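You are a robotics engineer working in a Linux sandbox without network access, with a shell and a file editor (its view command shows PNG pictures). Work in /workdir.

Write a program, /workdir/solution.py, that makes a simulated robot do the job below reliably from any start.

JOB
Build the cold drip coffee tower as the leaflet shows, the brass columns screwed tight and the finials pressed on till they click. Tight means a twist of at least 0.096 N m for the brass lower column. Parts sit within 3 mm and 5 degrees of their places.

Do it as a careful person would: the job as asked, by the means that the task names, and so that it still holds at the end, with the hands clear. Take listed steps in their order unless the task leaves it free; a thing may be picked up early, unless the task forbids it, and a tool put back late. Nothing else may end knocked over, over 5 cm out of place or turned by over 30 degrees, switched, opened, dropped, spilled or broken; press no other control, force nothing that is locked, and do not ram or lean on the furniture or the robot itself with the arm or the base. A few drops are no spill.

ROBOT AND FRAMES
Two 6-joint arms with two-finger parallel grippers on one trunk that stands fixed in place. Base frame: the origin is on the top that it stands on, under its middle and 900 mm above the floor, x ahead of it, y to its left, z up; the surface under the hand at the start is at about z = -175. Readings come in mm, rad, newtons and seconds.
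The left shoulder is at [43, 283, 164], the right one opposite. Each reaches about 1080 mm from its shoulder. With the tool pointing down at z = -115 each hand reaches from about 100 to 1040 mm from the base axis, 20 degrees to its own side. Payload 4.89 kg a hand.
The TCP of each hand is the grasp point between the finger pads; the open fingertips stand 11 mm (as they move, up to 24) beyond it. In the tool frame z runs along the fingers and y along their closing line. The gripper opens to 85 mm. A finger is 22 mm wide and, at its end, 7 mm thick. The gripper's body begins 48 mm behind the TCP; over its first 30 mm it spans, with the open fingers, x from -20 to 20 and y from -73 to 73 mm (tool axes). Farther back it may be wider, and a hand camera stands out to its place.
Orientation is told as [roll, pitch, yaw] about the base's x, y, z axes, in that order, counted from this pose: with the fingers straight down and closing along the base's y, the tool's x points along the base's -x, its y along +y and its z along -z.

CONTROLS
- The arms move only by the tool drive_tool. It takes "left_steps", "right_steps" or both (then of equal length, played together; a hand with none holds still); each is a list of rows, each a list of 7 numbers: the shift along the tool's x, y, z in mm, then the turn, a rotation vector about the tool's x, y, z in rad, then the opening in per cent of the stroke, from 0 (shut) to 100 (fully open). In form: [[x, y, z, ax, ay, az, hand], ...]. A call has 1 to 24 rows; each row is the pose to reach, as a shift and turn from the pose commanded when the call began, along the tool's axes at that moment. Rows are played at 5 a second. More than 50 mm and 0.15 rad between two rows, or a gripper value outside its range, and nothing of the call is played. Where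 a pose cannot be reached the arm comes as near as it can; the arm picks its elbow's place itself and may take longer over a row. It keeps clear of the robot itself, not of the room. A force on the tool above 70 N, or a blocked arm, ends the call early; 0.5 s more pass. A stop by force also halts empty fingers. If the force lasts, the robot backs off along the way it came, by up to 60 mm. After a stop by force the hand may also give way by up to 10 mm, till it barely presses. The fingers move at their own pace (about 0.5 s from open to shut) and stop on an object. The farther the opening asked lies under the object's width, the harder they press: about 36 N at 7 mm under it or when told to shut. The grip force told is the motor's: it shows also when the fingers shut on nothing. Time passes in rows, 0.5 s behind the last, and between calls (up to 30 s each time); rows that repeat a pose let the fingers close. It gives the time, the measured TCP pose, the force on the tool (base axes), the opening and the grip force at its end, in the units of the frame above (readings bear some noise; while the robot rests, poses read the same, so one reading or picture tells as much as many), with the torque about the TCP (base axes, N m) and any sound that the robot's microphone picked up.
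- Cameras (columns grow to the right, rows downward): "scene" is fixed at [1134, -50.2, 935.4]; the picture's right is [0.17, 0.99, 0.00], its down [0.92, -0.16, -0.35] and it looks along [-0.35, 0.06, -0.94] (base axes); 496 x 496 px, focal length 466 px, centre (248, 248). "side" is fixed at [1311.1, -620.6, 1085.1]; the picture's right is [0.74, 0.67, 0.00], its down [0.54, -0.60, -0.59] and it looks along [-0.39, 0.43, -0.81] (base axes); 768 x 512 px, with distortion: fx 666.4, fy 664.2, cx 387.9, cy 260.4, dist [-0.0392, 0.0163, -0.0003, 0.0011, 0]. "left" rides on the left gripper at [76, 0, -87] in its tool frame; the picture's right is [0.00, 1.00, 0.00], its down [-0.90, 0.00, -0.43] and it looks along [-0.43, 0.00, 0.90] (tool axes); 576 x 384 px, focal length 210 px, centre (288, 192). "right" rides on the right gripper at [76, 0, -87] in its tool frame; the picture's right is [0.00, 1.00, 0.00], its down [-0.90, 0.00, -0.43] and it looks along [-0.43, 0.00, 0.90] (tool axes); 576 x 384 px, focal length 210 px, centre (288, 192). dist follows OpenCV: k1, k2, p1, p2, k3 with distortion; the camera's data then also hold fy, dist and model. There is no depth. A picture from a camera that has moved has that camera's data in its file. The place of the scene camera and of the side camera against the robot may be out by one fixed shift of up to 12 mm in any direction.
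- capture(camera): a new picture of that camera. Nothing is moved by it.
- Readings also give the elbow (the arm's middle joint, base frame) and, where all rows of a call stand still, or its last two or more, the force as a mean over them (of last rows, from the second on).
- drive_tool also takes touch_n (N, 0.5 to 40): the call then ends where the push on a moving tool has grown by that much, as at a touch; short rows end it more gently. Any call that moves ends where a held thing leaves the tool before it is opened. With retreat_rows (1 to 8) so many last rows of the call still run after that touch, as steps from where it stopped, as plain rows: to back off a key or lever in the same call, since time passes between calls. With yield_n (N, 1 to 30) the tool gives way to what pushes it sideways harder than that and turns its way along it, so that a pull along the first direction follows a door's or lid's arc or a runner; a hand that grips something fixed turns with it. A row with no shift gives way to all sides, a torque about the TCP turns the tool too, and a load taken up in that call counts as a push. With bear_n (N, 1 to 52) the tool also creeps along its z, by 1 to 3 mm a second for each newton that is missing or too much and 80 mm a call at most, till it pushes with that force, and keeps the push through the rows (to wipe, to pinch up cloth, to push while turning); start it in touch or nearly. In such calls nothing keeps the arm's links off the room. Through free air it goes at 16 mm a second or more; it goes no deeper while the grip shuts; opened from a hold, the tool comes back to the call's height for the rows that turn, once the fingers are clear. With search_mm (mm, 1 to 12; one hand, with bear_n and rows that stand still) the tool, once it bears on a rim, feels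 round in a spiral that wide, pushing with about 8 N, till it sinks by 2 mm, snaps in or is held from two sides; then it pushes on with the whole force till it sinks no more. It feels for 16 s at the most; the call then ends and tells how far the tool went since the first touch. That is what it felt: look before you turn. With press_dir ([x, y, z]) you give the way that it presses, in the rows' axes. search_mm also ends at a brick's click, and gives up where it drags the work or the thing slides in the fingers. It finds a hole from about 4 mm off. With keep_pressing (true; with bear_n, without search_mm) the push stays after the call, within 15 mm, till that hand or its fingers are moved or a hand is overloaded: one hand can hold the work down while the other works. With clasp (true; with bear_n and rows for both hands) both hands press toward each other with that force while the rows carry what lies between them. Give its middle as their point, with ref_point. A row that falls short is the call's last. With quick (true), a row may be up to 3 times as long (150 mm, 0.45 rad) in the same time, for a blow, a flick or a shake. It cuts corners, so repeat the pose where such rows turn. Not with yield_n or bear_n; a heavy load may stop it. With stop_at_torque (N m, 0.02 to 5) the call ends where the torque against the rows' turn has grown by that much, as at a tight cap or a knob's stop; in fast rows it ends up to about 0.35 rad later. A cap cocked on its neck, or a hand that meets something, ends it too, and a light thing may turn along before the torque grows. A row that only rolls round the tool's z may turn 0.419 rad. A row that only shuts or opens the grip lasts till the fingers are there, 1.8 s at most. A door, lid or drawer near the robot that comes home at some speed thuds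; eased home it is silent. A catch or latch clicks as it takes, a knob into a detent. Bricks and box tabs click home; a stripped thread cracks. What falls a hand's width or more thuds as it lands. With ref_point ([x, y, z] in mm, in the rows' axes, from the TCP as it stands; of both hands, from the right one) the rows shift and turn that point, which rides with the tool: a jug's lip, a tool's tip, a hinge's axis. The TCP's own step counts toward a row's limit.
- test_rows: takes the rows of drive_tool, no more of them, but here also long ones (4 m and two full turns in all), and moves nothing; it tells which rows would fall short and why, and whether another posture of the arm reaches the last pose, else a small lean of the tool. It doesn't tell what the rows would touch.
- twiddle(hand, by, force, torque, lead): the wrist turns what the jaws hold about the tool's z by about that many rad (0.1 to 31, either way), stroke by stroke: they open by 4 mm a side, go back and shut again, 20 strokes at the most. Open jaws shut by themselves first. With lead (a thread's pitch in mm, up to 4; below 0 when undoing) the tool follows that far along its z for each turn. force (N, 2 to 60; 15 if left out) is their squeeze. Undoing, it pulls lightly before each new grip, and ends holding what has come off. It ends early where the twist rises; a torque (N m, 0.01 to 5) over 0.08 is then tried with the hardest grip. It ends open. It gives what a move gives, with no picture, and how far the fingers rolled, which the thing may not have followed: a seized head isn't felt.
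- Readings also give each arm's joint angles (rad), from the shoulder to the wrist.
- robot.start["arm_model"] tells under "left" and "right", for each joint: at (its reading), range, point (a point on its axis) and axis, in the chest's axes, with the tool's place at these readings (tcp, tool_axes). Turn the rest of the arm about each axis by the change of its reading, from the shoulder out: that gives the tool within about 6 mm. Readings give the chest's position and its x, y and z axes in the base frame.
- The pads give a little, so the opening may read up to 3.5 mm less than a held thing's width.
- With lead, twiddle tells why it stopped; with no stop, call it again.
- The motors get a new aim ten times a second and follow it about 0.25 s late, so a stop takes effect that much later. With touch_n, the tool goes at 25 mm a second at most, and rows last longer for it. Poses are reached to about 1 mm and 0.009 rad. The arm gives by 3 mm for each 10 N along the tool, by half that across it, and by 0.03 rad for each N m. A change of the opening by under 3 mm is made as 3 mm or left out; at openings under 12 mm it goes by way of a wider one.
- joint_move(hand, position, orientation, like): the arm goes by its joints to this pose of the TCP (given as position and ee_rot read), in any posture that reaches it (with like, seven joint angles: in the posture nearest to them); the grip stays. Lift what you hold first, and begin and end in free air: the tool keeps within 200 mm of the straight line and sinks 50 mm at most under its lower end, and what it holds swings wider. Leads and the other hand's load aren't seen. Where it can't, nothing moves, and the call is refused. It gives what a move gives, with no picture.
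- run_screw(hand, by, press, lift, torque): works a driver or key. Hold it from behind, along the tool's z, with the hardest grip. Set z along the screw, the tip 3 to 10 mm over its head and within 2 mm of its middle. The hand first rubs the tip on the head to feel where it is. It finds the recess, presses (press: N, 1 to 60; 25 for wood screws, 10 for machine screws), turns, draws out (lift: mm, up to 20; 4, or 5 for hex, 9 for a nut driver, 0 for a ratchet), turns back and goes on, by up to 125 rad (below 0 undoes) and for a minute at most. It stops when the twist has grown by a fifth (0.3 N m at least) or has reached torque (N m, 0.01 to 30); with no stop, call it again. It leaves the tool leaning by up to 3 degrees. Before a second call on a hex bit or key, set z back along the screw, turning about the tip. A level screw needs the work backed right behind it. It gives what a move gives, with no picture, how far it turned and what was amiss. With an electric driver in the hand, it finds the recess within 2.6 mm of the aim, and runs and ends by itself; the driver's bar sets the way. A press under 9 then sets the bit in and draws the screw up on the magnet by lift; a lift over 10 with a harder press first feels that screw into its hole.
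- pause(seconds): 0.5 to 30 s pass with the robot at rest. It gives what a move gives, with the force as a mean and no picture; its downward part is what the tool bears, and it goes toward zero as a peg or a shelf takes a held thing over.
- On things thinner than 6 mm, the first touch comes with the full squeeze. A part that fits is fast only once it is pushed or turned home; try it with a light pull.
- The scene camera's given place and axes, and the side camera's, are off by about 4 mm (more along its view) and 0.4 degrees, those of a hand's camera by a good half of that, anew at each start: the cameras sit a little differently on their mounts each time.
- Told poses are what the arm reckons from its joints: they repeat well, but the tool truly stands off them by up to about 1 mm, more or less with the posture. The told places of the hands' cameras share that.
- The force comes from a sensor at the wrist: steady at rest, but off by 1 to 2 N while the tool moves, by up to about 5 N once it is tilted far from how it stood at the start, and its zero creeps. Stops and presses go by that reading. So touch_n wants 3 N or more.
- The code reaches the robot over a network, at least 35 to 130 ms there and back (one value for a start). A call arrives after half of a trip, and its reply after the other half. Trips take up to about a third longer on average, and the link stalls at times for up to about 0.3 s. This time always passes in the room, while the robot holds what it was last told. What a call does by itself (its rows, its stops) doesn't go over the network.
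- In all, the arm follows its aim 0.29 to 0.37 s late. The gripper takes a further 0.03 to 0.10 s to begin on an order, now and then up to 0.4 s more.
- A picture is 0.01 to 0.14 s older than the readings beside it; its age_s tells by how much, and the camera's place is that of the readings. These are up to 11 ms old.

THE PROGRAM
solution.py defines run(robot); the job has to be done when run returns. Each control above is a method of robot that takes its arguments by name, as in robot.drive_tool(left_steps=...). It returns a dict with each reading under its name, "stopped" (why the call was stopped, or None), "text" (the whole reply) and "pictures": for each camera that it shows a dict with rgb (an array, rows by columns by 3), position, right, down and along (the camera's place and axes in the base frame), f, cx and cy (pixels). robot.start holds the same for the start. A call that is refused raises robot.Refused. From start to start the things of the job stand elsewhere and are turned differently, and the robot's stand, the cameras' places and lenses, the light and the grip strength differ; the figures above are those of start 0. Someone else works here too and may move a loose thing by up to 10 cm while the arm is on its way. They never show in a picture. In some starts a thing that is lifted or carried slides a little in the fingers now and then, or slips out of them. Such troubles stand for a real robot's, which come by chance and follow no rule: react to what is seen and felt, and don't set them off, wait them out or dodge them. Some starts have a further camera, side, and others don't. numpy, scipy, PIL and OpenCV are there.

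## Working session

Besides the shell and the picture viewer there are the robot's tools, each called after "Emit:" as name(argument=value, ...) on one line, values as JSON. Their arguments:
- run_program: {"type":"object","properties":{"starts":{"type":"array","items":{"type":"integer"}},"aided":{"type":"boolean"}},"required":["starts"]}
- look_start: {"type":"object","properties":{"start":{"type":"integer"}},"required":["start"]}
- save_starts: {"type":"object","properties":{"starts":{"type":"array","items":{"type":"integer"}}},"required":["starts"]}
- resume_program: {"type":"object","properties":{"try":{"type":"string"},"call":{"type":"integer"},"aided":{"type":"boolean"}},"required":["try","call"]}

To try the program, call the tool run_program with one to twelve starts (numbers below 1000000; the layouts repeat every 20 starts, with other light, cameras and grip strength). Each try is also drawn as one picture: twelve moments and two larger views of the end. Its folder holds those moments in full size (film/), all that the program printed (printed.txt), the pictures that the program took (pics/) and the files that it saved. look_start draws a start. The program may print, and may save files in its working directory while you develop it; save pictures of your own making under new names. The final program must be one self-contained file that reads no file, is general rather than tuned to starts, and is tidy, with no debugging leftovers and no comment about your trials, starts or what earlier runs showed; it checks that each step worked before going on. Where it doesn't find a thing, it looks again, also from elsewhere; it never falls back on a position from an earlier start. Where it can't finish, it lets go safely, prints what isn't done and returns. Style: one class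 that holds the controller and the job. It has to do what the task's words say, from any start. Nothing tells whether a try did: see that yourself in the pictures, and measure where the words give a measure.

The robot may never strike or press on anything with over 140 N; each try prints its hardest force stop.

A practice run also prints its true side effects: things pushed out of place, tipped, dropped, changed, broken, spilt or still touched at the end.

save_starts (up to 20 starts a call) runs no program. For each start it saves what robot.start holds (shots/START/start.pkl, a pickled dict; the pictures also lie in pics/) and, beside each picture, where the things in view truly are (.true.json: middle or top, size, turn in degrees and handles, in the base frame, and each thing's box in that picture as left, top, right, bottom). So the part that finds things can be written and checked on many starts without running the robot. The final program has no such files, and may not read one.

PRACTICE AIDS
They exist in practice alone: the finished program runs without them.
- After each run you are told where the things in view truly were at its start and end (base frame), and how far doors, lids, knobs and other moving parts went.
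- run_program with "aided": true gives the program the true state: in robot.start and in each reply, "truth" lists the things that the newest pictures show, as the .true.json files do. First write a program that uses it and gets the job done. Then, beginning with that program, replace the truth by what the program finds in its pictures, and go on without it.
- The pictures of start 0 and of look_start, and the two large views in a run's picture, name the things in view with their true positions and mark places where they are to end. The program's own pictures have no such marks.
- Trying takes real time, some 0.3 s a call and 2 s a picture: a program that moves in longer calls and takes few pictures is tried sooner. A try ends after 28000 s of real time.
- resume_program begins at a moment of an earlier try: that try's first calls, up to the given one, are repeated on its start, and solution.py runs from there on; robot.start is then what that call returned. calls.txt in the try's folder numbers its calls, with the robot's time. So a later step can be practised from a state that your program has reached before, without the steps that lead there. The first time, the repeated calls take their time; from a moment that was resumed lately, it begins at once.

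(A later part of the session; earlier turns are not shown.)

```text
  held [ 0.5  0.  67.6] was [ 0.4 -0.  67.6] tilt [-0.   0.1 -0. ] 0.96 px 0.13
  tower [-0.1  0.1  0. ] 0.001 0.81
  part shelf [777.9 -84.2  28.7] [-0.3 -0. ] 0.204 0.74
  touch True [ 0.1  0.1 -0.2] [-0.5, -0.8, 0.6]
  open 68.8
      pic #362
  tower [-0.3  0.3  0. ] 0.004 0.79
  part chamber [777.3 -83.8  23.2] [-0.2  0.2] 0.004 0.93
--- step 18 call 362 t 769.4 real 1414 cpu 22
      pic #364
pick valve [ 816.6  147.9 -170.3] 0.87 yaw 0.0 clear 115.2
  width 12.1
      pic #368
  held [-0.   0.1 53.4] was [-0.1  0.  53.4] tilt [ 0.   0.2 -0. ] 0.79 px 0.16
place valve None 12.1 yaw 0.0 clear 51.7
      pic #371
  held [ 0.2  0.2 53. ] was [-0.   0.1 53.4] tilt [-0.   0.7 -0. ] 0.84 px 0.33
  tower [0.2 0.  0. ] -0.005 0.89
  part chamber [777.4 -83.6  23.2] [-0.1  0.1] -0.001 0.97
  touch True [ 0.4 -0.2  0.1] [-0.1, -1.2, 1.2]
  open 16.4
      pic #379
  tower [ 0.  -0.3  0. ] 0.0 0.82
  part valve [777.6 -84.   40.7] [ 0.2 -0. ] 0.0 0.8
--- step 19 call 379 t 795.2 real 1459 cpu 23
      pic #382
pick lid [ 818.3 -253.8 -170.3] 0.81 yaw 0.0 clear 18.6
  width 18.0
      pic #386
  held [-0.2 -0.1 37.8] was [-0.4  0.  37.8] tilt [ 0. -0. -0.] 0.86 px 0.25
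place lid None 18.0 yaw 0.0 clear 70.8
      pic #389
  held [-0.5 -0.1 38.2] was [-0.2 -0.1 37.8] tilt [ 0. -0. -0.] 0.93 px 0.23
  tower [0.2 0.3 0. ] -0.001 0.85
  part chamber [777.9 -83.5  23.2] [0.4 0.1] -0.002 0.95
  touch True [ 0.2 -0.5 -0.9] [0.7, -0.7, 0.8]
  open 28.4
      pic #396
  tower [-0.1 -0.1  0. ] 0.001 0.84
  part lid [777.3 -83.7  87.2] [-0.5 -0.1] 0.001 0.71
--- end call 397 real 1504 Fri Jan  1 20:51:10 2027 Fri Jan  1 21:16:14 2027

start 6: the program ran to its end; ended at 792 s after 393 calls; force stops 0; side effects: none; picture: runs/010_start6/film.png
truly, at the start (base frame, mm): coffee tower base middle [757.0, -57.0, -159.0], turned 127.0 degrees; small coffee carafe middle [617.0, 346.0, -138.0], turned 90.0 degrees; carafe funnel middle [728.0, -373.0, -161.0], turned 120.0 degrees; black upper column middle [675.0, -425.0, -122.0], turned 90.0 degrees; black upper column middle [675.0, -340.0, -122.0], turned 90.0 degrees; black upper column middle [675.0, -255.0, -122.0], turned 90.0 degrees; walnut tower shelf middle [632.0, 205.0, -155.0], turned 90.0 degrees; walnut tower shelf middle [777.0, 315.0, -155.0], turned 90.0 degrees; amber grounds cup middle [692.0, 345.0, -141.0], turned 90.0 degrees; white filter disc middle [820.0, -425.0, -155.0], turned 90.0 degrees; steel drip spreader middle [820.0, -340.0, -159.0], turned 90.0 degrees; blue water chamber middle [762.0, 175.0, -136.0], turned 90.0 degrees; red drip valve middle [835.0, 175.0, -149.0], turned 90.0 degrees; walnut chamber lid middle [820.0, -255.0, -158.0], turned 90.0 degrees; brass lower column middle [605.0, -425.0, -113.0], turned 90.0 degrees; brass lower column middle [605.0, -340.0, -113.0], turned 90.0 degrees
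truly, at the end (base frame, mm): coffee tower base middle [758.0, -57.0, -159.0], turned 126.0 degrees; small coffee carafe middle [758.0, -56.0, -122.0], turned 65.0 degrees; carafe funnel middle [758.0, -56.0, -88.0], turned 86.0 degrees; black upper column middle [752.0, 3.0, -3.0], turned 96.0 degrees; black upper column middle [812.0, -81.0, -3.0], turned 91.0 degrees; black upper column middle [709.0, -91.0, -3.0], turned 90.0 degrees; walnut tower shelf middle [745.0, -65.0, -56.0], turned 126.0 degrees; walnut tower shelf middle [756.0, -42.0, 32.0], turned 6.0 degrees; amber grounds cup middle [757.0, -55.0, -36.0], turned 89.0 degrees; white filter disc middle [758.0, -55.0, -32.0], turned 90.0 degrees; steel drip spreader middle [757.0, -54.0, -1.0], turned 90.0 degrees; blue water chamber middle [758.0, -56.0, 57.0], turned 90.0 degrees; red drip valve middle [759.0, -56.0, 62.0], turned 90.0 degrees; walnut chamber lid middle [758.0, -56.0, 99.0], turned 90.0 degrees; brass lower column middle [752.0, 3.0, -97.0], turned 94.0 degrees; brass lower column middle [812.0, -81.0, -97.0], turned 94.0 degrees
.7  -0.7 -15. ] [-0.007 -0.009 -0.005] [-2.5, 0.3, 26.1] snap
     press [ 0.4  0.1 -1.4] [ -1.6  -1.2 -17.5] [-0.005 -0.002 -0.005] [-2.3, 1.7, 28.9] snap
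     press [ 0.8  0.4 -1.5] [ -2.   -1.3 -20. ] [-0.005 -0.005 -0.005] [-2.7, 1.6, 34.4] snap
     press [ 0.   0.1 -1.5] [ -2.8  -1.7 -22.5] [-0.004 -0.009 -0.005] [-2.2, 1.7, 38.4] snap
     press [ 0.   0.4 -1.5] [ -2.8  -1.8 -25. ] [-0.002 -0.007 -0.012] [-2.1, 0.7, 42.3] snap
  top [ 0.3  0.1 -0.8]
NO CLICK
      pic #341
  tower [-0.  -0.1  0. ] -0.004 0.7
  part finial [752.2   4.3  36.2] [-0.2  0.2] -0.004 0.9
--- step 17 call 341 t 714.6 real 1365 cpu 19
      pic #344
pick chamber [ 762.2  175.3 -170.8] 0.83 yaw 0.0 clear 65.5
  width 56.8
      pic #348
  held [-0.1 -0.1 68. ] was [ 0.1  0.  68. ] tilt [ 0.  0. -0.] 0.78 px 0.39
place chamber None 56.8 yaw 0.0 clear 70.4
      pic #351
  held [ 0.2 -0.1 67.9] was [-0.1 -0.1 68. ] tilt [-0.   0.2 -0. ] 0.94 px 0.21
  tower [-0.3 -0.5  0. ] -0.007 0.59
  part shelf [758.2 -56.7  28.2] [ 0.1 -0.4] -0.421 0.66
  touch True [ 0.2 -0.4 -0.2] [0.9, -1.4, 1.8]
  open 69.2
      pic #358
  tower [-0.1  0.4  0. ] 0.001 0.64
  part chamber [758.  -56.2  22.7] [-0.2  0. ] 0.001 0.8
--- step 18 call 358 t 739.8 real 1411 cpu 20
      pic #360
pick valve [ 834.5  175.2 -170.8] 0.77 yaw 0.0 clear 104.5
  width 12.1
      pic #364
  held [-0.  -0.2 53.2] was [ 0.1  0.  53.2] tilt [0. 0. 0.] 0.82 px 0.25
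place valve None 12.1 yaw 0.0 clear 51.1
      pic #367
  held [-0.  -0.2 53. ] was [-0.  -0.2 53.2] tilt [0. 0. 0.] 0.81 px 0.15
  tower [ 0.1 -0.1  0. ] 0.001 0.62
  part chamber [758.  -56.3  22.7] [-0.1  0.1] 0.001 0.86
  touch True [-0.5 -0.4  0.5] [1.3, -1.0, 1.5]
  open 16.3
      pic #375
  tower [0.  0.5 0. ] -0.001 0.62
  part valve [757.9 -55.2  40.2] [-0.1  0.6] -0.001 0.61
--- step 19 call 375 t 763.8 real 1451 cpu 20
      pic #378
pick lid [ 820.3 -254.4 -170.8] 0.76 yaw 0.0 clear 17.6
  width 18.0
      pic #382
  held [ 0.5  0.2 37.8] was [ 0.5  0.  37.8] tilt [ 0.  0. -0.] 0.84 px 0.25
place lid None 18.0 yaw 0.0 clear 70.7
      pic #385
  held [ 0.1  0.2 38.6] was [ 0.5  0.2 37.8] tilt [-0.  0. -0.] 0.87 px 0.37
  tower [0.6 0.4 0. ] 0.002 0.68
  part chamber [758.7 -55.3  22.7] [0.1 0.1] 0.002 0.91
  touch True [ 0.  -0.3 -0.4] [-0.9, -0.1, 2.0]
  open 28.4
      pic #392
  tower [-0.1 -0.2  0. ] -0.002 0.67
  part lid [758.4 -55.4  86.7] [-0.2  0.2] -0.002 0.66
--- end call 393 real 1495 Fri Jan  1 20:50:19 2027 Fri Jan  1 21:15:14 2027

start 7: the program ran to its end; ended at 823 s after 393 calls; force stops 0; side effects: none; picture: runs/010_start7/film.png
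truly, at the start (base frame, mm): coffee tower base middle [748.0, -54.0, -159.0], turned 54.0 degrees; small coffee carafe middle [632.0, 342.0, -138.0], turned 90.0 degrees; carafe funnel middle [743.0, -451.0, -161.0], turned 151.0 degrees; black upper column middle [675.0, -425.0, -122.0], turned 90.0 degrees; black upper column middle [675.0, -340.0, -122.0], turned 90.0 degrees; black upper column middle [675.0, -255.0, -122.0], turned 90.0 degrees; walnut tower shelf middle [647.0, 202.0, -155.0], turned 90.0 degrees; walnut tower shelf middle [792.0, 313.0, -155.0], turned 90.0 degrees; amber grounds cup middle [707.0, 343.0, -141.0], turned 90.0 degrees; white filter disc middle [820.0, -425.0, -155.0], turned 90.0 degrees; steel drip spreader middle [820.0, -340.0, -159.0], turned 90.0 degrees; blue water chamber middle [777.0, 173.0, -136.0], turned 90.0 degrees; red drip valve middle [850.0, 173.0, -149.0], turned 90.0 degrees; walnut chamber lid middle [820.0, -255.0, -158.0], turned 90.0 degrees; brass lower column middle [605.0, -425.0, -113.0], turned 90.0 degrees; brass lower column middle [605.0, -340.0, -113.0], turned 90.0 degrees
truly, at the end (base frame, mm): coffee tower base middle [748.0, -54.0, -159.0], turned 54.0 degrees; small coffee carafe middle [748.0, -53.0, -122.0], turned 110.0 degrees; carafe funnel middle [748.0, -54.0, -88.0], turned 161.0 degrees; black upper column middle [803.0, -29.0, -3.0], turned 88.0 degrees; black upper column middle [742.0, -113.0, -3.0], turned 88.0 degrees; black upper column middle [700.0, -18.0, -3.0], turned 89.0 degrees; walnut tower shelf middle [747.0, -68.0, -56.0], turned 174.0 degrees; walnut tower shelf middle [746.0, -69.0, 32.0], turned 174.0 degrees; amber grounds cup middle [749.0, -53.0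, -36.0], turned 90.0 degrees; white filter disc middle [750.0, -53.0, -32.0], turned 90.0 degrees; steel drip spreader middle [749.0, -54.0, -1.0], turned 84.0 degrees; blue water chamber middle [748.0, -54.0, 57.0], turned 90.0 degrees; red drip valve middle [748.0, -53.0, 62.0], turned 90.0 degrees; walnut chamber lid middle [749.0, -54.0, 99.0], turned 89.0 degrees; brass lower column middle [803.0, -29.0, -97.0], turned 96.0 degrees; brass lower column middle [742.0, -113.0, -97.0], turned 96.0 degrees
 -0.5 -15. ] [-0.005 -0.004  0.   ] [-2.3, 1.8, 23.9] snap
     press [ 0.5  0.3 -1.3] [ -1.7  -0.3 -17.5] [-0.003  0.002  0.   ] [-2.1, 1.0, 27.8] snap
     press [ 0.2  0.  -1.3] [ -2.2  -0.6 -20. ] [-0.002 -0.002  0.   ] [-1.9, 1.1, 30.7] snap
     press [ 0.5 -0.1 -1.4] [ -2.4  -0.6 -22.5] [ 0.    -0.003  0.   ] [-2.2, 1.2, 35.8] snap
     press [ 0.2  0.4 -1.4] [ -2.9  -0.5 -25. ] [-0.01  -0.002  0.   ] [-1.5, 0.8, 40.9] snap
  top [ 0.3 -0.2 -0.7]
NO CLICK
      pic #341
  tower [-0.1  0.6  0. ] -0.006 0.65
  part finial [803.3 -29.8  36.3] [ 0.1 -0.5] -0.006 0.9
--- step 17 call 341 t 741.2 real 1447 cpu 17
      pic #344
pick chamber [ 778.2  173.3 -170.7] 0.88 yaw 0.0 clear 65.0
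  width 56.8
      pic #348
  held [ 0.1 -0.1 68.2] was [ 0.3  0.  68.2] tilt [-0. -0.  0.] 0.94 px 0.33
place chamber None 56.8 yaw 0.0 clear 71.4
      pic #351
  held [ 0.1 -0.1 68.7] was [ 0.1 -0.1 68.2] tilt [-0.   0.2  0. ] 0.98 px 0.12
  tower [-0.1  0.7  0. ] 0.005 0.7
  part shelf [748.  -53.6  28.3] [0.  0.4] 0.424 0.7
  touch True [ 0.   0.9 -0.2] [0.3, -0.3, 2.8]
  open 69.2
      pic #358
  tower [ 0.2 -0.3  0. ] -0.001 0.74
  part chamber [748.2 -53.9  22.8] [-0.  -0.1] -0.001 0.9
--- step 18 call 358 t 767.4 real 1493 cpu 18
      pic #360
pick valve [ 850.6  173.5 -170.7] 0.85 yaw 0.0 clear 118.9
  width 12.0
      pic #364
  held [ 0.3  0.  53.9] was [-0.1  0.  53.9] tilt [-0.   0.2 -0. ] 0.89 px 0.45
place valve None 12.0 yaw 0.0 clear 53.8
      pic #367
  held [ 1.3  0.1 51.9] was [ 0.3  0.  53.9] tilt [ 0.  -0.1 -0. ] 0.95 px 0.32
  tower [0.  0.3 0. ] -0.001 0.84
  part chamber [748.2 -53.7  22.8] [ 0.  -0.1] -0.002 0.98
  touch True [0.  0.6 0.2] [1.0, -0.9, 1.9]
  open 16.4
      pic #375
  tower [0.1 0.1 0. ] 0.001 0.75
  part valve [748.3 -53.4  40.3] [-0.1  0.3] 0.001 0.75
--- step 19 call 375 t 793.1 real 1540 cpu 18
      pic #378
pick lid [ 819.8 -255.9 -170.7] 0.75 yaw 0.0 clear 18.2
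  width 18.0
      pic #382
  held [-0.2  0.  37.5] was [-0.   0.  37.5] tilt [-0.  0.  0.] 0.87 px 0.2
place lid None 18.0 yaw 0.0 clear 69.3
      pic #385
  held [-0.3  0.1 37.9] was [-0.2  0.  37.5] tilt [-0.   0.2  0. ] 0.85 px 0.17
  tower [ 0.  -0.8  0. ] 0.003 0.79
  part chamber [748.6 -54.5  22.8] [0.2 0. ] 0.002 0.95
  touch True [-0.5 -0.1 -0. ] [-0.8, 1.3, 0.4]
  open 28.4
      pic #392
  tower [-0.3 -0.2  0. ] -0.0 0.72
  part lid [748.3 -54.8  86.8] [ 0.  -0.2] -0.0 0.71
--- end call 393 real 1589 Fri Jan  1 20:49:26 2027 Fri Jan  1 21:15:55 2027

start 8: the program ran to its end; ended at 840 s after 408 calls; force stops 0; side effects: none; picture: runs/010_start8/film.png
truly, at the start (base frame, mm): coffee tower base middle [672.0, -100.0, -159.0], turned -54.0 degrees; small coffee carafe middle [621.0, 285.0, -138.0], turned 92.0 degrees; carafe funnel middle [754.0, -483.0, -161.0], turned 92.0 degrees; black upper column middle [679.0, -481.0, -122.0], turned 92.0 degrees; black upper column middle [676.0, -396.0, -122.0], turned 92.0 degrees; black upper column middle [672.0, -311.0, -122.0], turned 92.0 degrees; walnut tower shelf middle [641.0, 146.0, -155.0], turned 92.0 degrees; walnut tower shelf middle [781.0, 261.0, -155.0], turned 92.0 degrees; amber grounds cup middle [696.0, 288.0, -141.0], turned 92.0 degrees; white filter disc middle [824.0, -475.0, -155.0], turned 92.0 degrees; steel drip spreader middle [821.0, -390.0, -159.0], turned 92.0 degrees; blue water chamber middle [772.0, 121.0, -136.0], turned 92.0 degrees; red drip valve middle [845.0, 124.0, -149.0], turned 92.0 degrees; walnut chamber lid middle [817.0, -305.0, -158.0], turned 92.0 degrees; brass lower column middle [609.0, -484.0, -113.0], turned 92.0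 degrees; brass lower column middle [606.0, -399.0, -113.0], turned 92.0 degrees
truly, at the end (base frame, mm): coffee tower base middle [672.0, -100.0, -159.0], turned -54.0 degrees; small coffee carafe middle [671.0, -100.0, -122.0], turned 71.0 degrees; carafe funnel middle [671.0, -100.0, -88.0], turned 97.0 degrees; black upper column middle [678.0, -160.0, -3.0], turned 92.0 degrees; black upper column middle [617.0, -76.0, -3.0], turned 103.0 degrees; black upper column middle [720.0, -65.0, -3.0], turned 100.0 degrees; walnut tower shelf middle [659.0, -94.0, -56.0], turned 66.0 degrees; walnut tower shelf middle [659.0, -94.0, 32.0], turned 66.0 degrees; amber grounds cup middle [672.0, -100.0, -36.0], turned 92.0 degrees; white filter disc middle [671.0, -100.0, -32.0], turned 95.0 degrees; steel drip spreader middle [671.0, -100.0, -1.0], turned 92.0 degrees; blue water chamber middle [673.0, -100.0, 57.0], turned 92.0 degrees; red drip valve middle [674.0, -99.0, 62.0], turned 92.0 degrees; walnut chamber lid middle [673.0, -100.0, 99.0], turned 94.0 degrees; brass lower column middle [678.0, -160.0, -97.0], turned 98.0 degrees; brass lower column middle [617.0, -76.0, -97.0], turned 96.0 degrees
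32.4] snap
     press [ 0.8  0.  -1.3] [ -1.8  -0.2 -20. ] [ 0.009 -0.002 -0.002] [-1.6, -0.3, 38.8] snap
     press [ 0.9  0.4 -1.4] [ -2.6  -0.2 -22.5] [-0.002 -0.004 -0.002] [-1.8, -0.9, 43.2] snap
     press [ 0.3  0.1 -1.4] [ -3.5  -0.6 -25. ] [ 0.009 -0.007 -0.002] [-1.3, -0.3, 46.4] snap
  top [ 0.1 -0.1 -0.9]
NO CLICK
      pic #352
  tower [0.1 0.2 0. ] 0.001 0.8
  part finial [ 679.2 -160.6   37. ] [ 0.1 -0.3] 0.001 0.9
--- step 17 call 352 t 755.0 real 1443 cpu 21
      pic #355
pick chamber [ 771.9  121.4 -170. ] 0.8 yaw 0.0 clear 63.1
  width 57.6
      pic #359
  held [ 0.4  0.  67.5] was [ 0.6  0.  67.5] tilt [ 0. -0.  0.] 0.8 px 0.28
place chamber None 57.6 yaw 0.0 clear 68.4
      pic #362
  held [ 0.4  0.1 68.5] was [ 0.4  0.  67.5] tilt [-0.   0.3  0. ] 0.96 px 0.3
  tower [-0.8  0.5  0. ] 0.004 0.72
  part shelf [ 672.2 -100.3   29. ] [0.3 0. ] 0.641 0.76
  touch True [ 0.1 -0.3 -0.1] [-1.0, 0.8, 1.7]
  open 69.6
      pic #369
  tower [-0.   0.3  0. ] -0.002 0.66
  part chamber [672.7 -99.5  23.5] [0.5 0.5] -0.002 0.82
--- step 18 call 369 t 780.7 real 1486 cpu 22
      pic #371
pick valve [ 843.9  123.9 -170. ] 0.83 yaw 0.0 clear 142.2
  width 12.0
      pic #375
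  held [ 0.2 -0.  53.7] was [ 0.2  0.  53.7] tilt [-0.   0.1  0. ] 0.92 px 0.04
place valve None 12.0 yaw 0.0 clear 52.8
      pic #378
  held [ 0.2 -0.  53.4] was [ 0.2 -0.  53.7] tilt [-0.   0.2  0. ] 0.92 px 0.25
  tower [-0.1 -0.1  0. ] -0.001 0.78
  part chamber [672.8 -99.4  23.5] [0.1 0.1] -0.003 0.89
  touch True [-0.2  0.1  0.2] [0.3, 0.9, 2.2]
  open 16.8
      pic #386
  tower [0. 0. 0.] 0.002 0.75
  part valve [672.3 -99.1  41. ] [-0.5  0.3] 0.002 0.74
--- step 19 call 386 t 806.1 real 1533 cpu 23
      pic #389
pick lid [ 824.1 -300.5 -170. ] 0.0 yaw 0.0 clear 18.3
      pic #391
survey right [('lid', [735.0, -317.6], 0.81)]
      pic #393
pick lid [ 735.3 -317.5 -170. ] 0.82 yaw 0.0 clear 27.3
  width 18.0
      pic #397
  held [-0.2 -0.1 38.1] was [ 0.   0.  38.1] tilt [ 0.   0.1 -0. ] 0.92 px 0.28
place lid None 18.0 yaw 0.0 clear 71.7
      pic #400
  held [-0.4 -0.1 38.5] was [-0.2 -0.1 38.1] tilt [ 0.   0.1 -0. ] 0.85 px 0.18
  tower [ 0.6 -0.3  0. ] -0.003 0.83
  part chamber [673.7 -99.6  23.5] [0.2 0.2] -0.005 0.94
  touch True [-0.   0.  -0.5] [-0.1, 0.7, 0.3]
  open 27.6
      pic #407
  tower [ 0.2 -0.2  0. ] -0.001 0.86
  part lid [673.8 -99.6  87.5] [-0.1  0.1] -0.001 0.82
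--- end call 408 real 1583 Fri Jan  1 20:50:17 2027 Fri Jan  1 21:16:40 2027

start 9: the program ran to its end; ended at 831 s after 408 calls; force stops 0; side effects: none; picture: runs/010_start9/film.png
truly, at the start (base frame, mm): coffee tower base middle [708.0, -86.0, -159.0], turned -97.0 degrees; small coffee carafe middle [636.0, 275.0, -138.0], turned 95.0 degrees; carafe funnel middle [745.0, -451.0, -161.0], turned 100.0 degrees; black upper column middle [675.0, -475.0, -122.0], turned 90.0 degrees; black upper column middle [675.0, -390.0, -122.0], turned 90.0 degrees; black upper column middle [675.0, -305.0, -122.0], turned 90.0 degrees; walnut tower shelf middle [663.0, 137.0, -155.0], turned 95.0 degrees; walnut tower shelf middle [798.0, 259.0, -155.0], turned 95.0 degrees; amber grounds cup middle [710.0, 282.0, -141.0], turned 95.0 degrees; white filter disc middle [820.0, -475.0, -155.0], turned 90.0 degrees; steel drip spreader middle [820.0, -390.0, -159.0], turned 90.0 degrees; blue water chamber middle [795.0, 119.0, -136.0], turned 95.0 degrees; red drip valve middle [868.0, 125.0, -149.0], turned 95.0 degrees; walnut chamber lid middle [820.0, -305.0, -158.0], turned 90.0 degrees; brass lower column middle [605.0, -475.0, -113.0], turned 90.0 degrees; brass lower column middle [605.0, -390.0, -113.0], turned 90.0 degrees
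truly, at the end (base frame, mm): coffee tower base middle [708.0, -86.0, -159.0], turned -97.0 degrees; small coffee carafe middle [707.0, -86.0, -122.0], turned 89.0 degrees; carafe funnel middle [707.0, -86.0, -88.0], turned 111.0 degrees; black upper column middle [672.0, -134.0, -3.0], turned 107.0 degrees; black upper column middle [685.0, -31.0, -3.0], turned 111.0 degrees; black upper column middle [768.0, -93.0, -3.0], turned 90.0 degrees; walnut tower shelf middle [700.0, -98.0, -56.0], turned 143.0 degrees; walnut tower shelf middle [699.0, -98.0, 32.0], turned 143.0 degrees; amber grounds cup middle [708.0, -86.0, -36.0], turned 95.0 degrees; white filter disc middle [707.0, -86.0, -32.0], turned 90.0 degrees; steel drip spreader middle [707.0, -86.0, -1.0], turned 90.0 degrees; blue water chamber middle [707.0, -86.0, 57.0], turned 95.0 degrees; red drip valve middle [707.0, -87.0, 62.0], turned 96.0 degrees; walnut chamber lid middle [707.0, -86.0, 99.0], turned 90.0 degrees; brass lower column middle [672.0, -134.0, -97.0], turned 95.0 degrees; brass lower column middle [685.0, -31.0, -97.0], turned 96.0 degrees
 ] [ 0.    -0.005  0.003] [-1.7, -0.6, 28.7] snap
     press [ 0.6  0.2 -1.5] [ -1.6   0.3 -17.5] [ 0.005 -0.001  0.003] [-1.9, -0.8, 32.9] snap
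     press [ 0.2  0.  -1.6] [ -2.2   0.1 -20. ] [ 0.005 -0.007  0.003] [-2.1, -1.0, 38.7] snap
     press [ 0.8  0.4 -1.4] [ -2.4   0.1 -22.5] [ 0.005 -0.007  0.003] [-2.4, -1.8, 43.0] snap
     press [ 0.1 -0.1 -1.6] [ -3.2  -0.3 -25. ] [ 0.002 -0.009  0.003] [-1.3, -0.6, 46.4] snap
  top [ 0.1  0.6 -1.3]
NO CLICK
      pic #356
  tower [ 0.1 -0.3  0. ] -0.003 0.71
  part finial [ 671.6 -134.9   36. ] [4.3 0.5] -0.003 0.79
--- step 17 call 356 t 750.9 real 1465 cpu 18
      pic #359
pick chamber [ 795.3  118.7 -171. ] 0.82 yaw 0.0 clear 63.0
  width 57.9
      pic #363
  held [-0.5  0.1 67.7] was [-0.3  0.  67.7] tilt [-0.  0. -0.] 0.91 px 0.4
place chamber None 57.9 yaw 0.0 clear 69.2
      pic #366
  held [-0.   0.1 67. ] was [-0.5  0.1 67.7] tilt [ 0.   0.1 -0. ] 0.91 px 0.36
  tower [0.4 0.9 0. ] 0.009 0.63
  part shelf [706.7 -86.1  28. ] [ 0.1 -0.3] -0.087 0.54
  touch True [0.3 0.4 0.1] [0.8, 0.5, 1.3]
  open 68.7
      pic #373
  tower [-0.4 -0.1  0. ] -0.003 0.69
  part chamber [706.  -86.4  22.5] [-0.2 -0.1] -0.003 0.92
--- step 18 call 373 t 776.3 real 1509 cpu 19
      pic #375
pick valve [ 867.4  125.1 -171. ] 0.74 yaw 0.0 clear 141.5
  width 12.0
      pic #379
  held [ 0.4  0.  53.8] was [ 0.6  0.  53.8] tilt [ 0.   0.2 -0. ] 0.8 px 0.32
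place valve None 12.0 yaw 0.0 clear 53.4
      pic #382
  held [ 0.6 -0.1 53.9] was [ 0.4  0.  53.8] tilt [ 0.   0.9 -0. ] 0.72 px 0.29
  tower [0.2 0.2 0. ] -0.001 0.67
  part chamber [706.1 -86.2  22.5] [-0.1  0. ] -0.004 0.92
  touch True [0.4 0.7 0.5] [0.8, -0.1, 1.3]
  open 16.5
      pic #390
  tower [ 0.1 -0.5  0. ] 0.003 0.62
  part valve [705.8 -87.5  40. ] [-0.4 -0.8] 0.003 0.59
--- step 19 call 390 t 801.9 real 1554 cpu 19
      pic #393
pick lid [ 821.4 -298.9 -171. ] 0.73 yaw 0.0 clear 17.7
  width 18.0
      pic #397
  held [-0.3  0.  37.6] was [-0.2  0.  37.6] tilt [-0.  0.  0.] 0.87 px 0.16
place lid None 18.0 yaw 0.0 clear 69.8
      pic #400
  held [-0.5  0.1 38.2] was [-0.3  0.  37.6] tilt [0.  0.3 0. ] 0.84 px 0.24
  tower [-0.2 -0.3  0. ] -0.005 0.77
  part chamber [706.1 -87.   22.5] [ 0.  -0.1] -0.006 0.95
  touch True [ 0.4  0.3 -0.5] [-0.1, -0.2, 1.3]
  open 27.6
      pic #407
  tower [-0.1  0.1  0. ] -0.0 0.73
  part lid [705.6 -87.   86.5] [-0.4 -0.1] -0.0 0.56
--- end call 408 real 1599 Fri Jan  1 20:49:27 2027 Fri Jan  1 21:16:05 2027

start 10: the program ran to its end; ended at 853 s after 413 calls; force stops 0; side effects: none; picture: runs/010_start10/film.png
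truly, at the start (base frame, mm): coffee tower base middle [713.0, -51.0, -159.0], turned 41.0 degrees; small coffee carafe middle [623.0, 324.0, -138.0], turned 93.0 degrees; carafe funnel middle [750.0, -430.0, -161.0], turned 90.0 degrees; black upper column middle [675.0, -425.0, -122.0], turned 90.0 degrees; black upper column middle [675.0, -340.0, -122.0], turned 90.0 degrees; black upper column middle [675.0, -255.0, -122.0], turned 90.0 degrees; walnut tower shelf middle [645.0, 185.0, -155.0], turned 93.0 degrees; walnut tower shelf middle [784.0, 302.0, -155.0], turned 93.0 degrees; amber grounds cup middle [698.0, 328.0, -141.0], turned 93.0 degrees; white filter disc middle [820.0, -425.0, -155.0], turned 90.0 degrees; steel drip spreader middle [820.0, -340.0, -159.0], turned 90.0 degrees; blue water chamber middle [776.0, 161.0, -136.0], turned 93.0 degrees; red drip valve middle [849.0, 164.0, -149.0], turned 93.0 degrees; walnut chamber lid middle [820.0, -255.0, -158.0], turned 90.0 degrees; brass lower column middle [605.0, -425.0, -113.0], turned 90.0 degrees; brass lower column middle [605.0, -340.0, -113.0], turned 90.0 degrees
truly, at the end (base frame, mm): coffee tower base middle [713.0, -51.0, -159.0], turned 40.0 degrees; small coffee carafe middle [713.0, -51.0, -122.0], turned 97.0 degrees; carafe funnel middle [714.0, -51.0, -88.0], turned 70.0 degrees; black upper column middle [772.0, -41.0, -3.0], turned 91.0 degrees; black upper column middle [693.0, -108.0, -3.0], turned 81.0 degrees; black upper column middle [675.0, -5.0, -3.0], turned 79.0 degrees; walnut tower shelf middle [708.0, -65.0, -56.0], turned 160.0 degrees; walnut tower shelf middle [709.0, -66.0, 32.0], turned 161.0 degrees; amber grounds cup middle [714.0, -50.0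, -36.0], turned 92.0 degrees; white filter disc middle [714.0, -50.0, -32.0], turned 90.0 degrees; steel drip spreader middle [714.0, -51.0, -1.0], turned 90.0 degrees; blue water chamber middle [714.0, -50.0, 57.0], turned 92.0 degrees; red drip valve middle [714.0, -50.0, 62.0], turned 93.0 degrees; walnut chamber lid middle [714.0, -51.0, 99.0], turned 90.0 degrees; brass lower column middle [772.0, -41.0, -97.0], turned 95.0 degrees; brass lower column middle [693.0, -108.0, -97.0], turned 95.0 degrees
 -1.1  -0.1 -15. ] [ 0.002 -0.003  0.   ] [-0.5, -1.5, 25.4] snap
     press [ 0.5  0.2 -1.3] [ -1.4  -0.3 -17.5] [-0.002  0.004  0.   ] [-0.7, -1.2, 28.6] snap
     press [ 0.6  0.  -1.3] [ -1.9  -0.5 -20. ] [0.    0.002 0.   ] [-0.9, -0.9, 33.9] snap
     press [-0.1  0.  -1.3] [ -2.5  -0.5 -22.5] [0. 0. 0.] [0.0, -1.1, 37.2] snap
     press [ 0.6  0.1 -1.5] [ -2.4  -0.5 -25. ] [0.002 0.    0.   ] [-1.1, -1.3, 42.5] snap
  top [ 0.4 -0.  -1.5]
NO CLICK
      pic #361
  tower [ 0.1 -0.2  0. ] 0.004 0.6
  part finial [772.6 -39.9  37.7] [ 0.2 -0.2] 0.004 0.72
--- step 17 call 361 t 772.8 real 1443 cpu 19
      pic #364
pick chamber [ 776.2  161.4 -169.3] 0.8 yaw 0.0 clear 63.0
  width 57.7
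      pic #368
  held [ 0.6 -0.1 68.3] was [ 0.6  0.  68.3] tilt [ 0.  0. -0.] 0.99 px 0.24
place chamber None 57.7 yaw 0.0 clear 71.5
      pic #371
  held [ 0.7 -0.1 68.4] was [ 0.6 -0.1 68.3] tilt [-0.   0.1 -0. ] 0.97 px 0.12
  tower [-0.5 -0.   0. ] 0.003 0.76
  part shelf [713.7 -50.7  29.7] [ 0.6 -0.2] 0.186 0.73
  touch True [-0.1 -0.2 -0.2] [-0.7, 0.4, 2.0]
  open 69.7
      pic #378
  tower [-0.2  0.2  0. ] 0.002 0.8
  part chamber [713.4 -50.4  24.2] [-0.1  0. ] 0.002 0.97
--- step 18 call 378 t 798.8 real 1485 cpu 20
      pic #380
pick valve [ 848.5  164.8 -169.3] 0.86 yaw 0.0 clear 130.7
  width 12.0
      pic #384
  held [ 0.4 -0.  53.3] was [ 0.3  0.  53.3] tilt [ 0.   0.1 -0. ] 0.63 px 0.07
place valve None 12.0 yaw 0.0 clear 51.4
      pic #387
  held [ 0.6 -0.  52.8] was [ 0.4 -0.  53.3] tilt [ 0.   0.9 -0. ] 0.79 px 0.35
  tower [0.1 0.2 0. ] 0.001 0.82
  part chamber [713.5 -50.2  24.2] [-0.1  0. ] 0.003 0.95
  touch True [-0.1 -0.6  0.1] [-0.7, -0.1, 1.3]
  open 16.4
      pic #395
  tower [-0.1  0.3  0. ] -0.001 0.74
  part valve [713.3 -49.1  41.7] [-0.1  0.8] -0.001 0.75
--- step 19 call 395 t 824.1 real 1528 cpu 20
      pic #398
pick lid [ 820.2 -254.2 -169.3] 0.72 yaw 0.0 clear 19.0
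  width 17.9
      pic #402
  held [-0.2  0.2 37.3] was [-0.3  0.  37.3] tilt [0. 0. 0.] 0.76 px 0.33
place lid None 17.9 yaw 0.0 clear 68.7
      pic #405
  held [-0.5  0.2 38.1] was [-0.2  0.2 37.3] tilt [ 0.  -0.2  0. ] 0.74 px 0.36
  tower [0.3 0.1 0. ] -0.005 0.66
  part chamber [713.5 -49.6  24.2] [-0.1  0.2] -0.003 0.88
  touch True [ 0.2 -0.2 -0.7] [-0.1, -0.7, 0.2]
  open 27.6
      pic #412
  tower [ 0.3 -0.4  0. ] -0.002 0.64
  part lid [713.9 -50.1  88.2] [ 0. -0.] -0.002 0.58
--- end call 413 real 1573 Fri Jan  1 20:51:11 2027 Fri Jan  1 21:17:24 2027

start 11: the program ran to its end; ended at 804 s after 393 calls; force stops 0; side effects: none; picture: runs/010_start11/film.png
truly, at the start (base frame, mm): coffee tower base middle [775.0, -89.0, -159.0], turned 112.0 degrees; small coffee carafe middle [618.0, 281.0, -138.0], turned 86.0 degrees; carafe funnel middle [725.0, -457.0, -161.0], turned 95.0 degrees; black upper column middle [675.0, -475.0, -122.0], turned 90.0 degrees; black upper column middle [675.0, -390.0, -122.0], turned 90.0 degrees; black upper column middle [675.0, -305.0, -122.0], turned 90.0 degrees; walnut tower shelf middle [623.0, 140.0, -155.0], turned 86.0 degrees; walnut tower shelf middle [775.0, 241.0, -155.0], turned 86.0 degrees; amber grounds cup middle [692.0, 276.0, -141.0], turned 86.0 degrees; white filter disc middle [820.0, -475.0, -155.0], turned 90.0 degrees; steel drip spreader middle [820.0, -390.0, -159.0], turned 90.0 degrees; blue water chamber middle [751.0, 102.0, -136.0], turned 86.0 degrees; red drip valve middle [824.0, 97.0, -149.0], turned 86.0 degrees; walnut chamber lid middle [820.0, -305.0, -158.0], turned 90.0 degrees; brass lower column middle [605.0, -475.0, -113.0], turned 90.0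 degrees; brass lower column middle [605.0, -390.0, -113.0], turned 90.0 degrees
truly, at the end (base frame, mm): coffee tower base middle [775.0, -89.0, -159.0], turned 113.0 degrees; small coffee carafe middle [774.0, -90.0, -122.0], turned 112.0 degrees; carafe funnel middle [772.0, -90.0, -88.0], turned 140.0 degrees; black upper column middle [783.0, -29.0, -3.0], turned 95.0 degrees; black upper column middle [822.0, -125.0, -3.0], turned 86.0 degrees; black upper column middle [720.0, -112.0, -3.0], turned 88.0 degrees; walnut tower shelf middle [760.0, -94.0, -56.0], turned 113.0 degrees; walnut tower shelf middle [761.0, -95.0, 32.0], turned 112.0 degrees; amber grounds cup middle [773.0, -88.0, -36.0], turned 90.0 degrees; white filter disc middle [773.0, -88.0, -32.0], turned 90.0 degrees; steel drip spreader middle [772.0, -89.0, -1.0], turned 90.0 degrees; blue water chamber middle [774.0, -89.0, 57.0], turned 87.0 degrees; red drip valve middle [774.0, -89.0, 62.0], turned 79.0 degrees; walnut chamber lid middle [774.0, -89.0, 99.0], turned 91.0 degrees; brass lower column middle [783.0, -29.0, -97.0], turned 98.0 degrees; brass lower column middle [823.0, -125.0, -97.0], turned 95.0 degrees
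6  -0.2 -15. ] [-0.002  0.     0.   ] [-0.6, 1.0, 25.7] snap
     press [ 0.2  0.4 -1.4] [ -2.3  -0.2 -17.5] [-0.002 -0.004  0.   ] [-0.1, 0.1, 28.9] snap
     press [ 0.5  0.1 -1.5] [ -2.5  -0.6 -20. ] [0.003 0.    0.   ] [-0.4, 1.1, 34.3] snap
     press [ 0.5  0.  -1.5] [ -3.   -0.7 -22.5] [0.    0.005 0.002] [0.4, 1.3, 38.2] snap
     press [ 0.7  0.  -1.6] [ -3.5  -0.7 -25. ] [0.002 0.    0.   ] [-0.3, 1.4, 43.3] snap
  top [ 0.   0.7 -0.9]
NO CLICK
      pic #341
  tower [ 0.  -0.3  0. ] -0.002 0.79
  part finial [781.5 -28.5  36.3] [-0.   0.3] -0.002 0.91
--- step 17 call 341 t 726.1 real 1393 cpu 17
      pic #344
pick chamber [ 751.3  101.4 -170.7] 0.89 yaw 0.0 clear 41.9
  width 57.8
      pic #348
  held [ 0.1  0.2 67.9] was [ 0.4  0.  67.9] tilt [-0.  -0.1  0. ] 0.98 px 0.38
place chamber None 57.8 yaw 0.0 clear 70.1
      pic #351
  held [ 0.3  0.1 67.9] was [ 0.1  0.2 67.9] tilt [-0.   0.1  0. ] 0.97 px 0.13
  tower [ 0.4 -0.9  0. ] -0.007 0.81
  part shelf [774.3 -89.4  28.3] [ 0.1 -0.4] -0.667 0.72
  touch True [0.6 0.2 0.2] [-0.5, -0.4, 0.1]
  open 69.6
      pic #358
  tower [-0.8 -0.5  0. ] -0.001 0.76
  part chamber [773.2 -89.9  22.8] [-0.3 -0. ] -0.001 0.95
--- step 18 call 358 t 751.6 real 1437 cpu 18
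      pic #360
pick valve [ 823.6   96.8 -170.7] 0.84 yaw 0.0 clear 45.3
  width 11.9
      pic #364
  held [ 0.6  0.  53. ] was [ 0.4  0.  53. ] tilt [ 0.   0.1 -0. ] 0.69 px 0.2
place valve None 11.6 yaw 0.0 clear 50.0
      pic #367
  held [ 0.8  0.  52.5] was [ 0.6  0.  53. ] tilt [-0.   0.7 -0. ] 0.8 px 0.24
  tower [0.5 0.4 0. ] 0.003 0.76
  part chamber [773.3 -89.6  22.8] [-0.4 -0.1] 0.002 0.92
  touch True [0.7 0.6 0.4] [0.3, 0.5, -0.4]
  open 16.8
      pic #375
  tower [0.2 0.  0. ] 0.002 0.8
  part valve [772.8 -89.7  40.3] [-0.7 -0.1] 0.002 0.77
--- step 19 call 375 t 775.8 real 1480 cpu 18
      pic #378
pick lid [ 819.5 -299.7 -170.7] 0.77 yaw 0.0 clear 17.6
  width 18.2
      pic #382
  held [ 0.2 -0.3 37.4] was [ 0.1  0.  37.4] tilt [-0.   0.1  0. ] 0.91 px 0.39
place lid None 18.2 yaw 0.0 clear 69.0
      pic #385
  held [-0.  -0.3 38.1] was [ 0.2 -0.3 37.4] tilt [0.  0.3 0. ] 0.91 px 0.27
  tower [-0.5  1.1  0. ] 0.002 0.79
  part chamber [773.1 -88.5  22.8] [ 0.1 -0. ] 0.005 0.95
  touch True [ 1.   0.3 -0.2] [0.1, -0.4, 1.7]
  open 27.7
      pic #392
  tower [-0.3 -0.1  0. ] 0.001 0.76
  part lid [772.  -88.8  86.8] [-0.8 -0.1] 0.001 0.76
--- end call 393 real 1522 Fri Jan  1 20:49:28 2027 Fri Jan  1 21:14:50 2027

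start 12: the program ran to its end; ended at 829 s after 393 calls; force stops 0; side effects: none; picture: runs/010_start12/film.png
truly, at the start (base frame, mm): coffee tower base middle [713.0, -73.0, -159.0], turned -157.0 degrees; small coffee carafe middle [627.0, 335.0, -138.0], turned 80.0 degrees; carafe funnel middle [744.0, -378.0, -161.0], turned 11.0 degrees; black upper column middle [675.0, -425.0, -122.0], turned 90.0 degrees; black upper column middle [675.0, -340.0, -122.0], turned 90.0 degrees; black upper column middle [675.0, -255.0, -122.0], turned 90.0 degrees; walnut tower shelf middle [617.0, 195.0, -155.0], turned 80.0 degrees; walnut tower shelf middle [779.0, 277.0, -155.0], turned 80.0 degrees; amber grounds cup middle [701.0, 322.0, -141.0], turned 80.0 degrees; white filter disc middle [820.0, -425.0, -155.0], turned 90.0 degrees; steel drip spreader middle [820.0, -340.0, -159.0], turned 90.0 degrees; blue water chamber middle [739.0, 142.0, -136.0], turned 80.0 degrees; red drip valve middle [811.0, 129.0, -149.0], turned 80.0 degrees; walnut chamber lid middle [820.0, -255.0, -158.0], turned 90.0 degrees; brass lower column middle [605.0, -425.0, -113.0], turned 90.0 degrees; brass lower column middle [605.0, -340.0, -113.0], turned 90.0 degrees
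truly, at the end (base frame, mm): coffee tower base middle [714.0, -73.0, -159.0], turned -157.0 degrees; small coffee carafe middle [713.0, -73.0, -122.0], turned 75.0 degrees; carafe funnel middle [712.0, -73.0, -88.0], turned 1.0 degrees; black upper column middle [654.0, -66.0, -3.0], turned 91.0 degrees; black upper column middle [750.0, -25.0, -3.0], turned 100.0 degrees; black upper column middle [737.0, -128.0, -3.0], turned 58.0 degrees; walnut tower shelf middle [699.0, -71.0, -56.0], turned 83.0 degrees; walnut tower shelf middle [699.0, -71.0, 32.0], turned 83.0 degrees; amber grounds cup middle [714.0, -74.0, -36.0], turned 79.0 degrees; white filter disc middle [714.0, -74.0, -32.0], turned 90.0 degrees; steel drip spreader middle [714.0, -74.0, -1.0], turned 90.0 degrees; blue water chamber middle [715.0, -73.0, 57.0], turned 79.0 degrees; red drip valve middle [715.0, -73.0, 62.0], turned 80.0 degrees; walnut chamber lid middle [714.0, -73.0, 99.0], turned 90.0 degrees; brass lower column middle [654.0, -66.0, -97.0], turned 95.0 degrees; brass lower column middle [750.0, -25.0, -97.0], turned 95.0 degrees
 [ -1.4  -0.5 -15. ] [ 0.009  0.    -0.002] [-1.7, -0.6, 29.0] snap
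     press [ 0.4 -0.1 -1.3] [ -2.   -0.8 -17.5] [ 0.005 -0.004 -0.002] [-1.3, 1.1, 33.0] snap
     press [ 0.2  0.3 -1.4] [ -2.4  -0.7 -20. ] [ 0.004 -0.007 -0.002] [-1.5, -0.1, 39.1] snap
     press [ 0.5  0.3 -1.4] [ -2.6  -1.  -22.5] [ 0.003 -0.003 -0.002] [-2.0, -0.4, 43.1] snap
     press [ 0.3  0.5 -1.5] [ -3.1  -1.3 -25. ] [ 0.004 -0.007 -0.002] [-1.6, -0.6, 46.9] snap
  top [ 0.6 -0.5 -0.8]
NO CLICK
      pic #341
  tower [0.  0.1 0. ] 0.006 0.82
  part finial [654.2 -66.4  36.7] [-0.  -0.5] 0.006 0.88
--- step 17 call 341 t 744.3 real 1436 cpu 18
      pic #344
pick chamber [ 739.7  142.3 -170.3] 0.81 yaw 0.0 clear 58.9
  width 58.9
      pic #348
  held [-0.1 -0.1 67.1] was [-0.2  0.  67.1] tilt [0. 0. 0.] 0.89 px 0.21
place chamber None 58.9 yaw 0.0 clear 66.8
      pic #351
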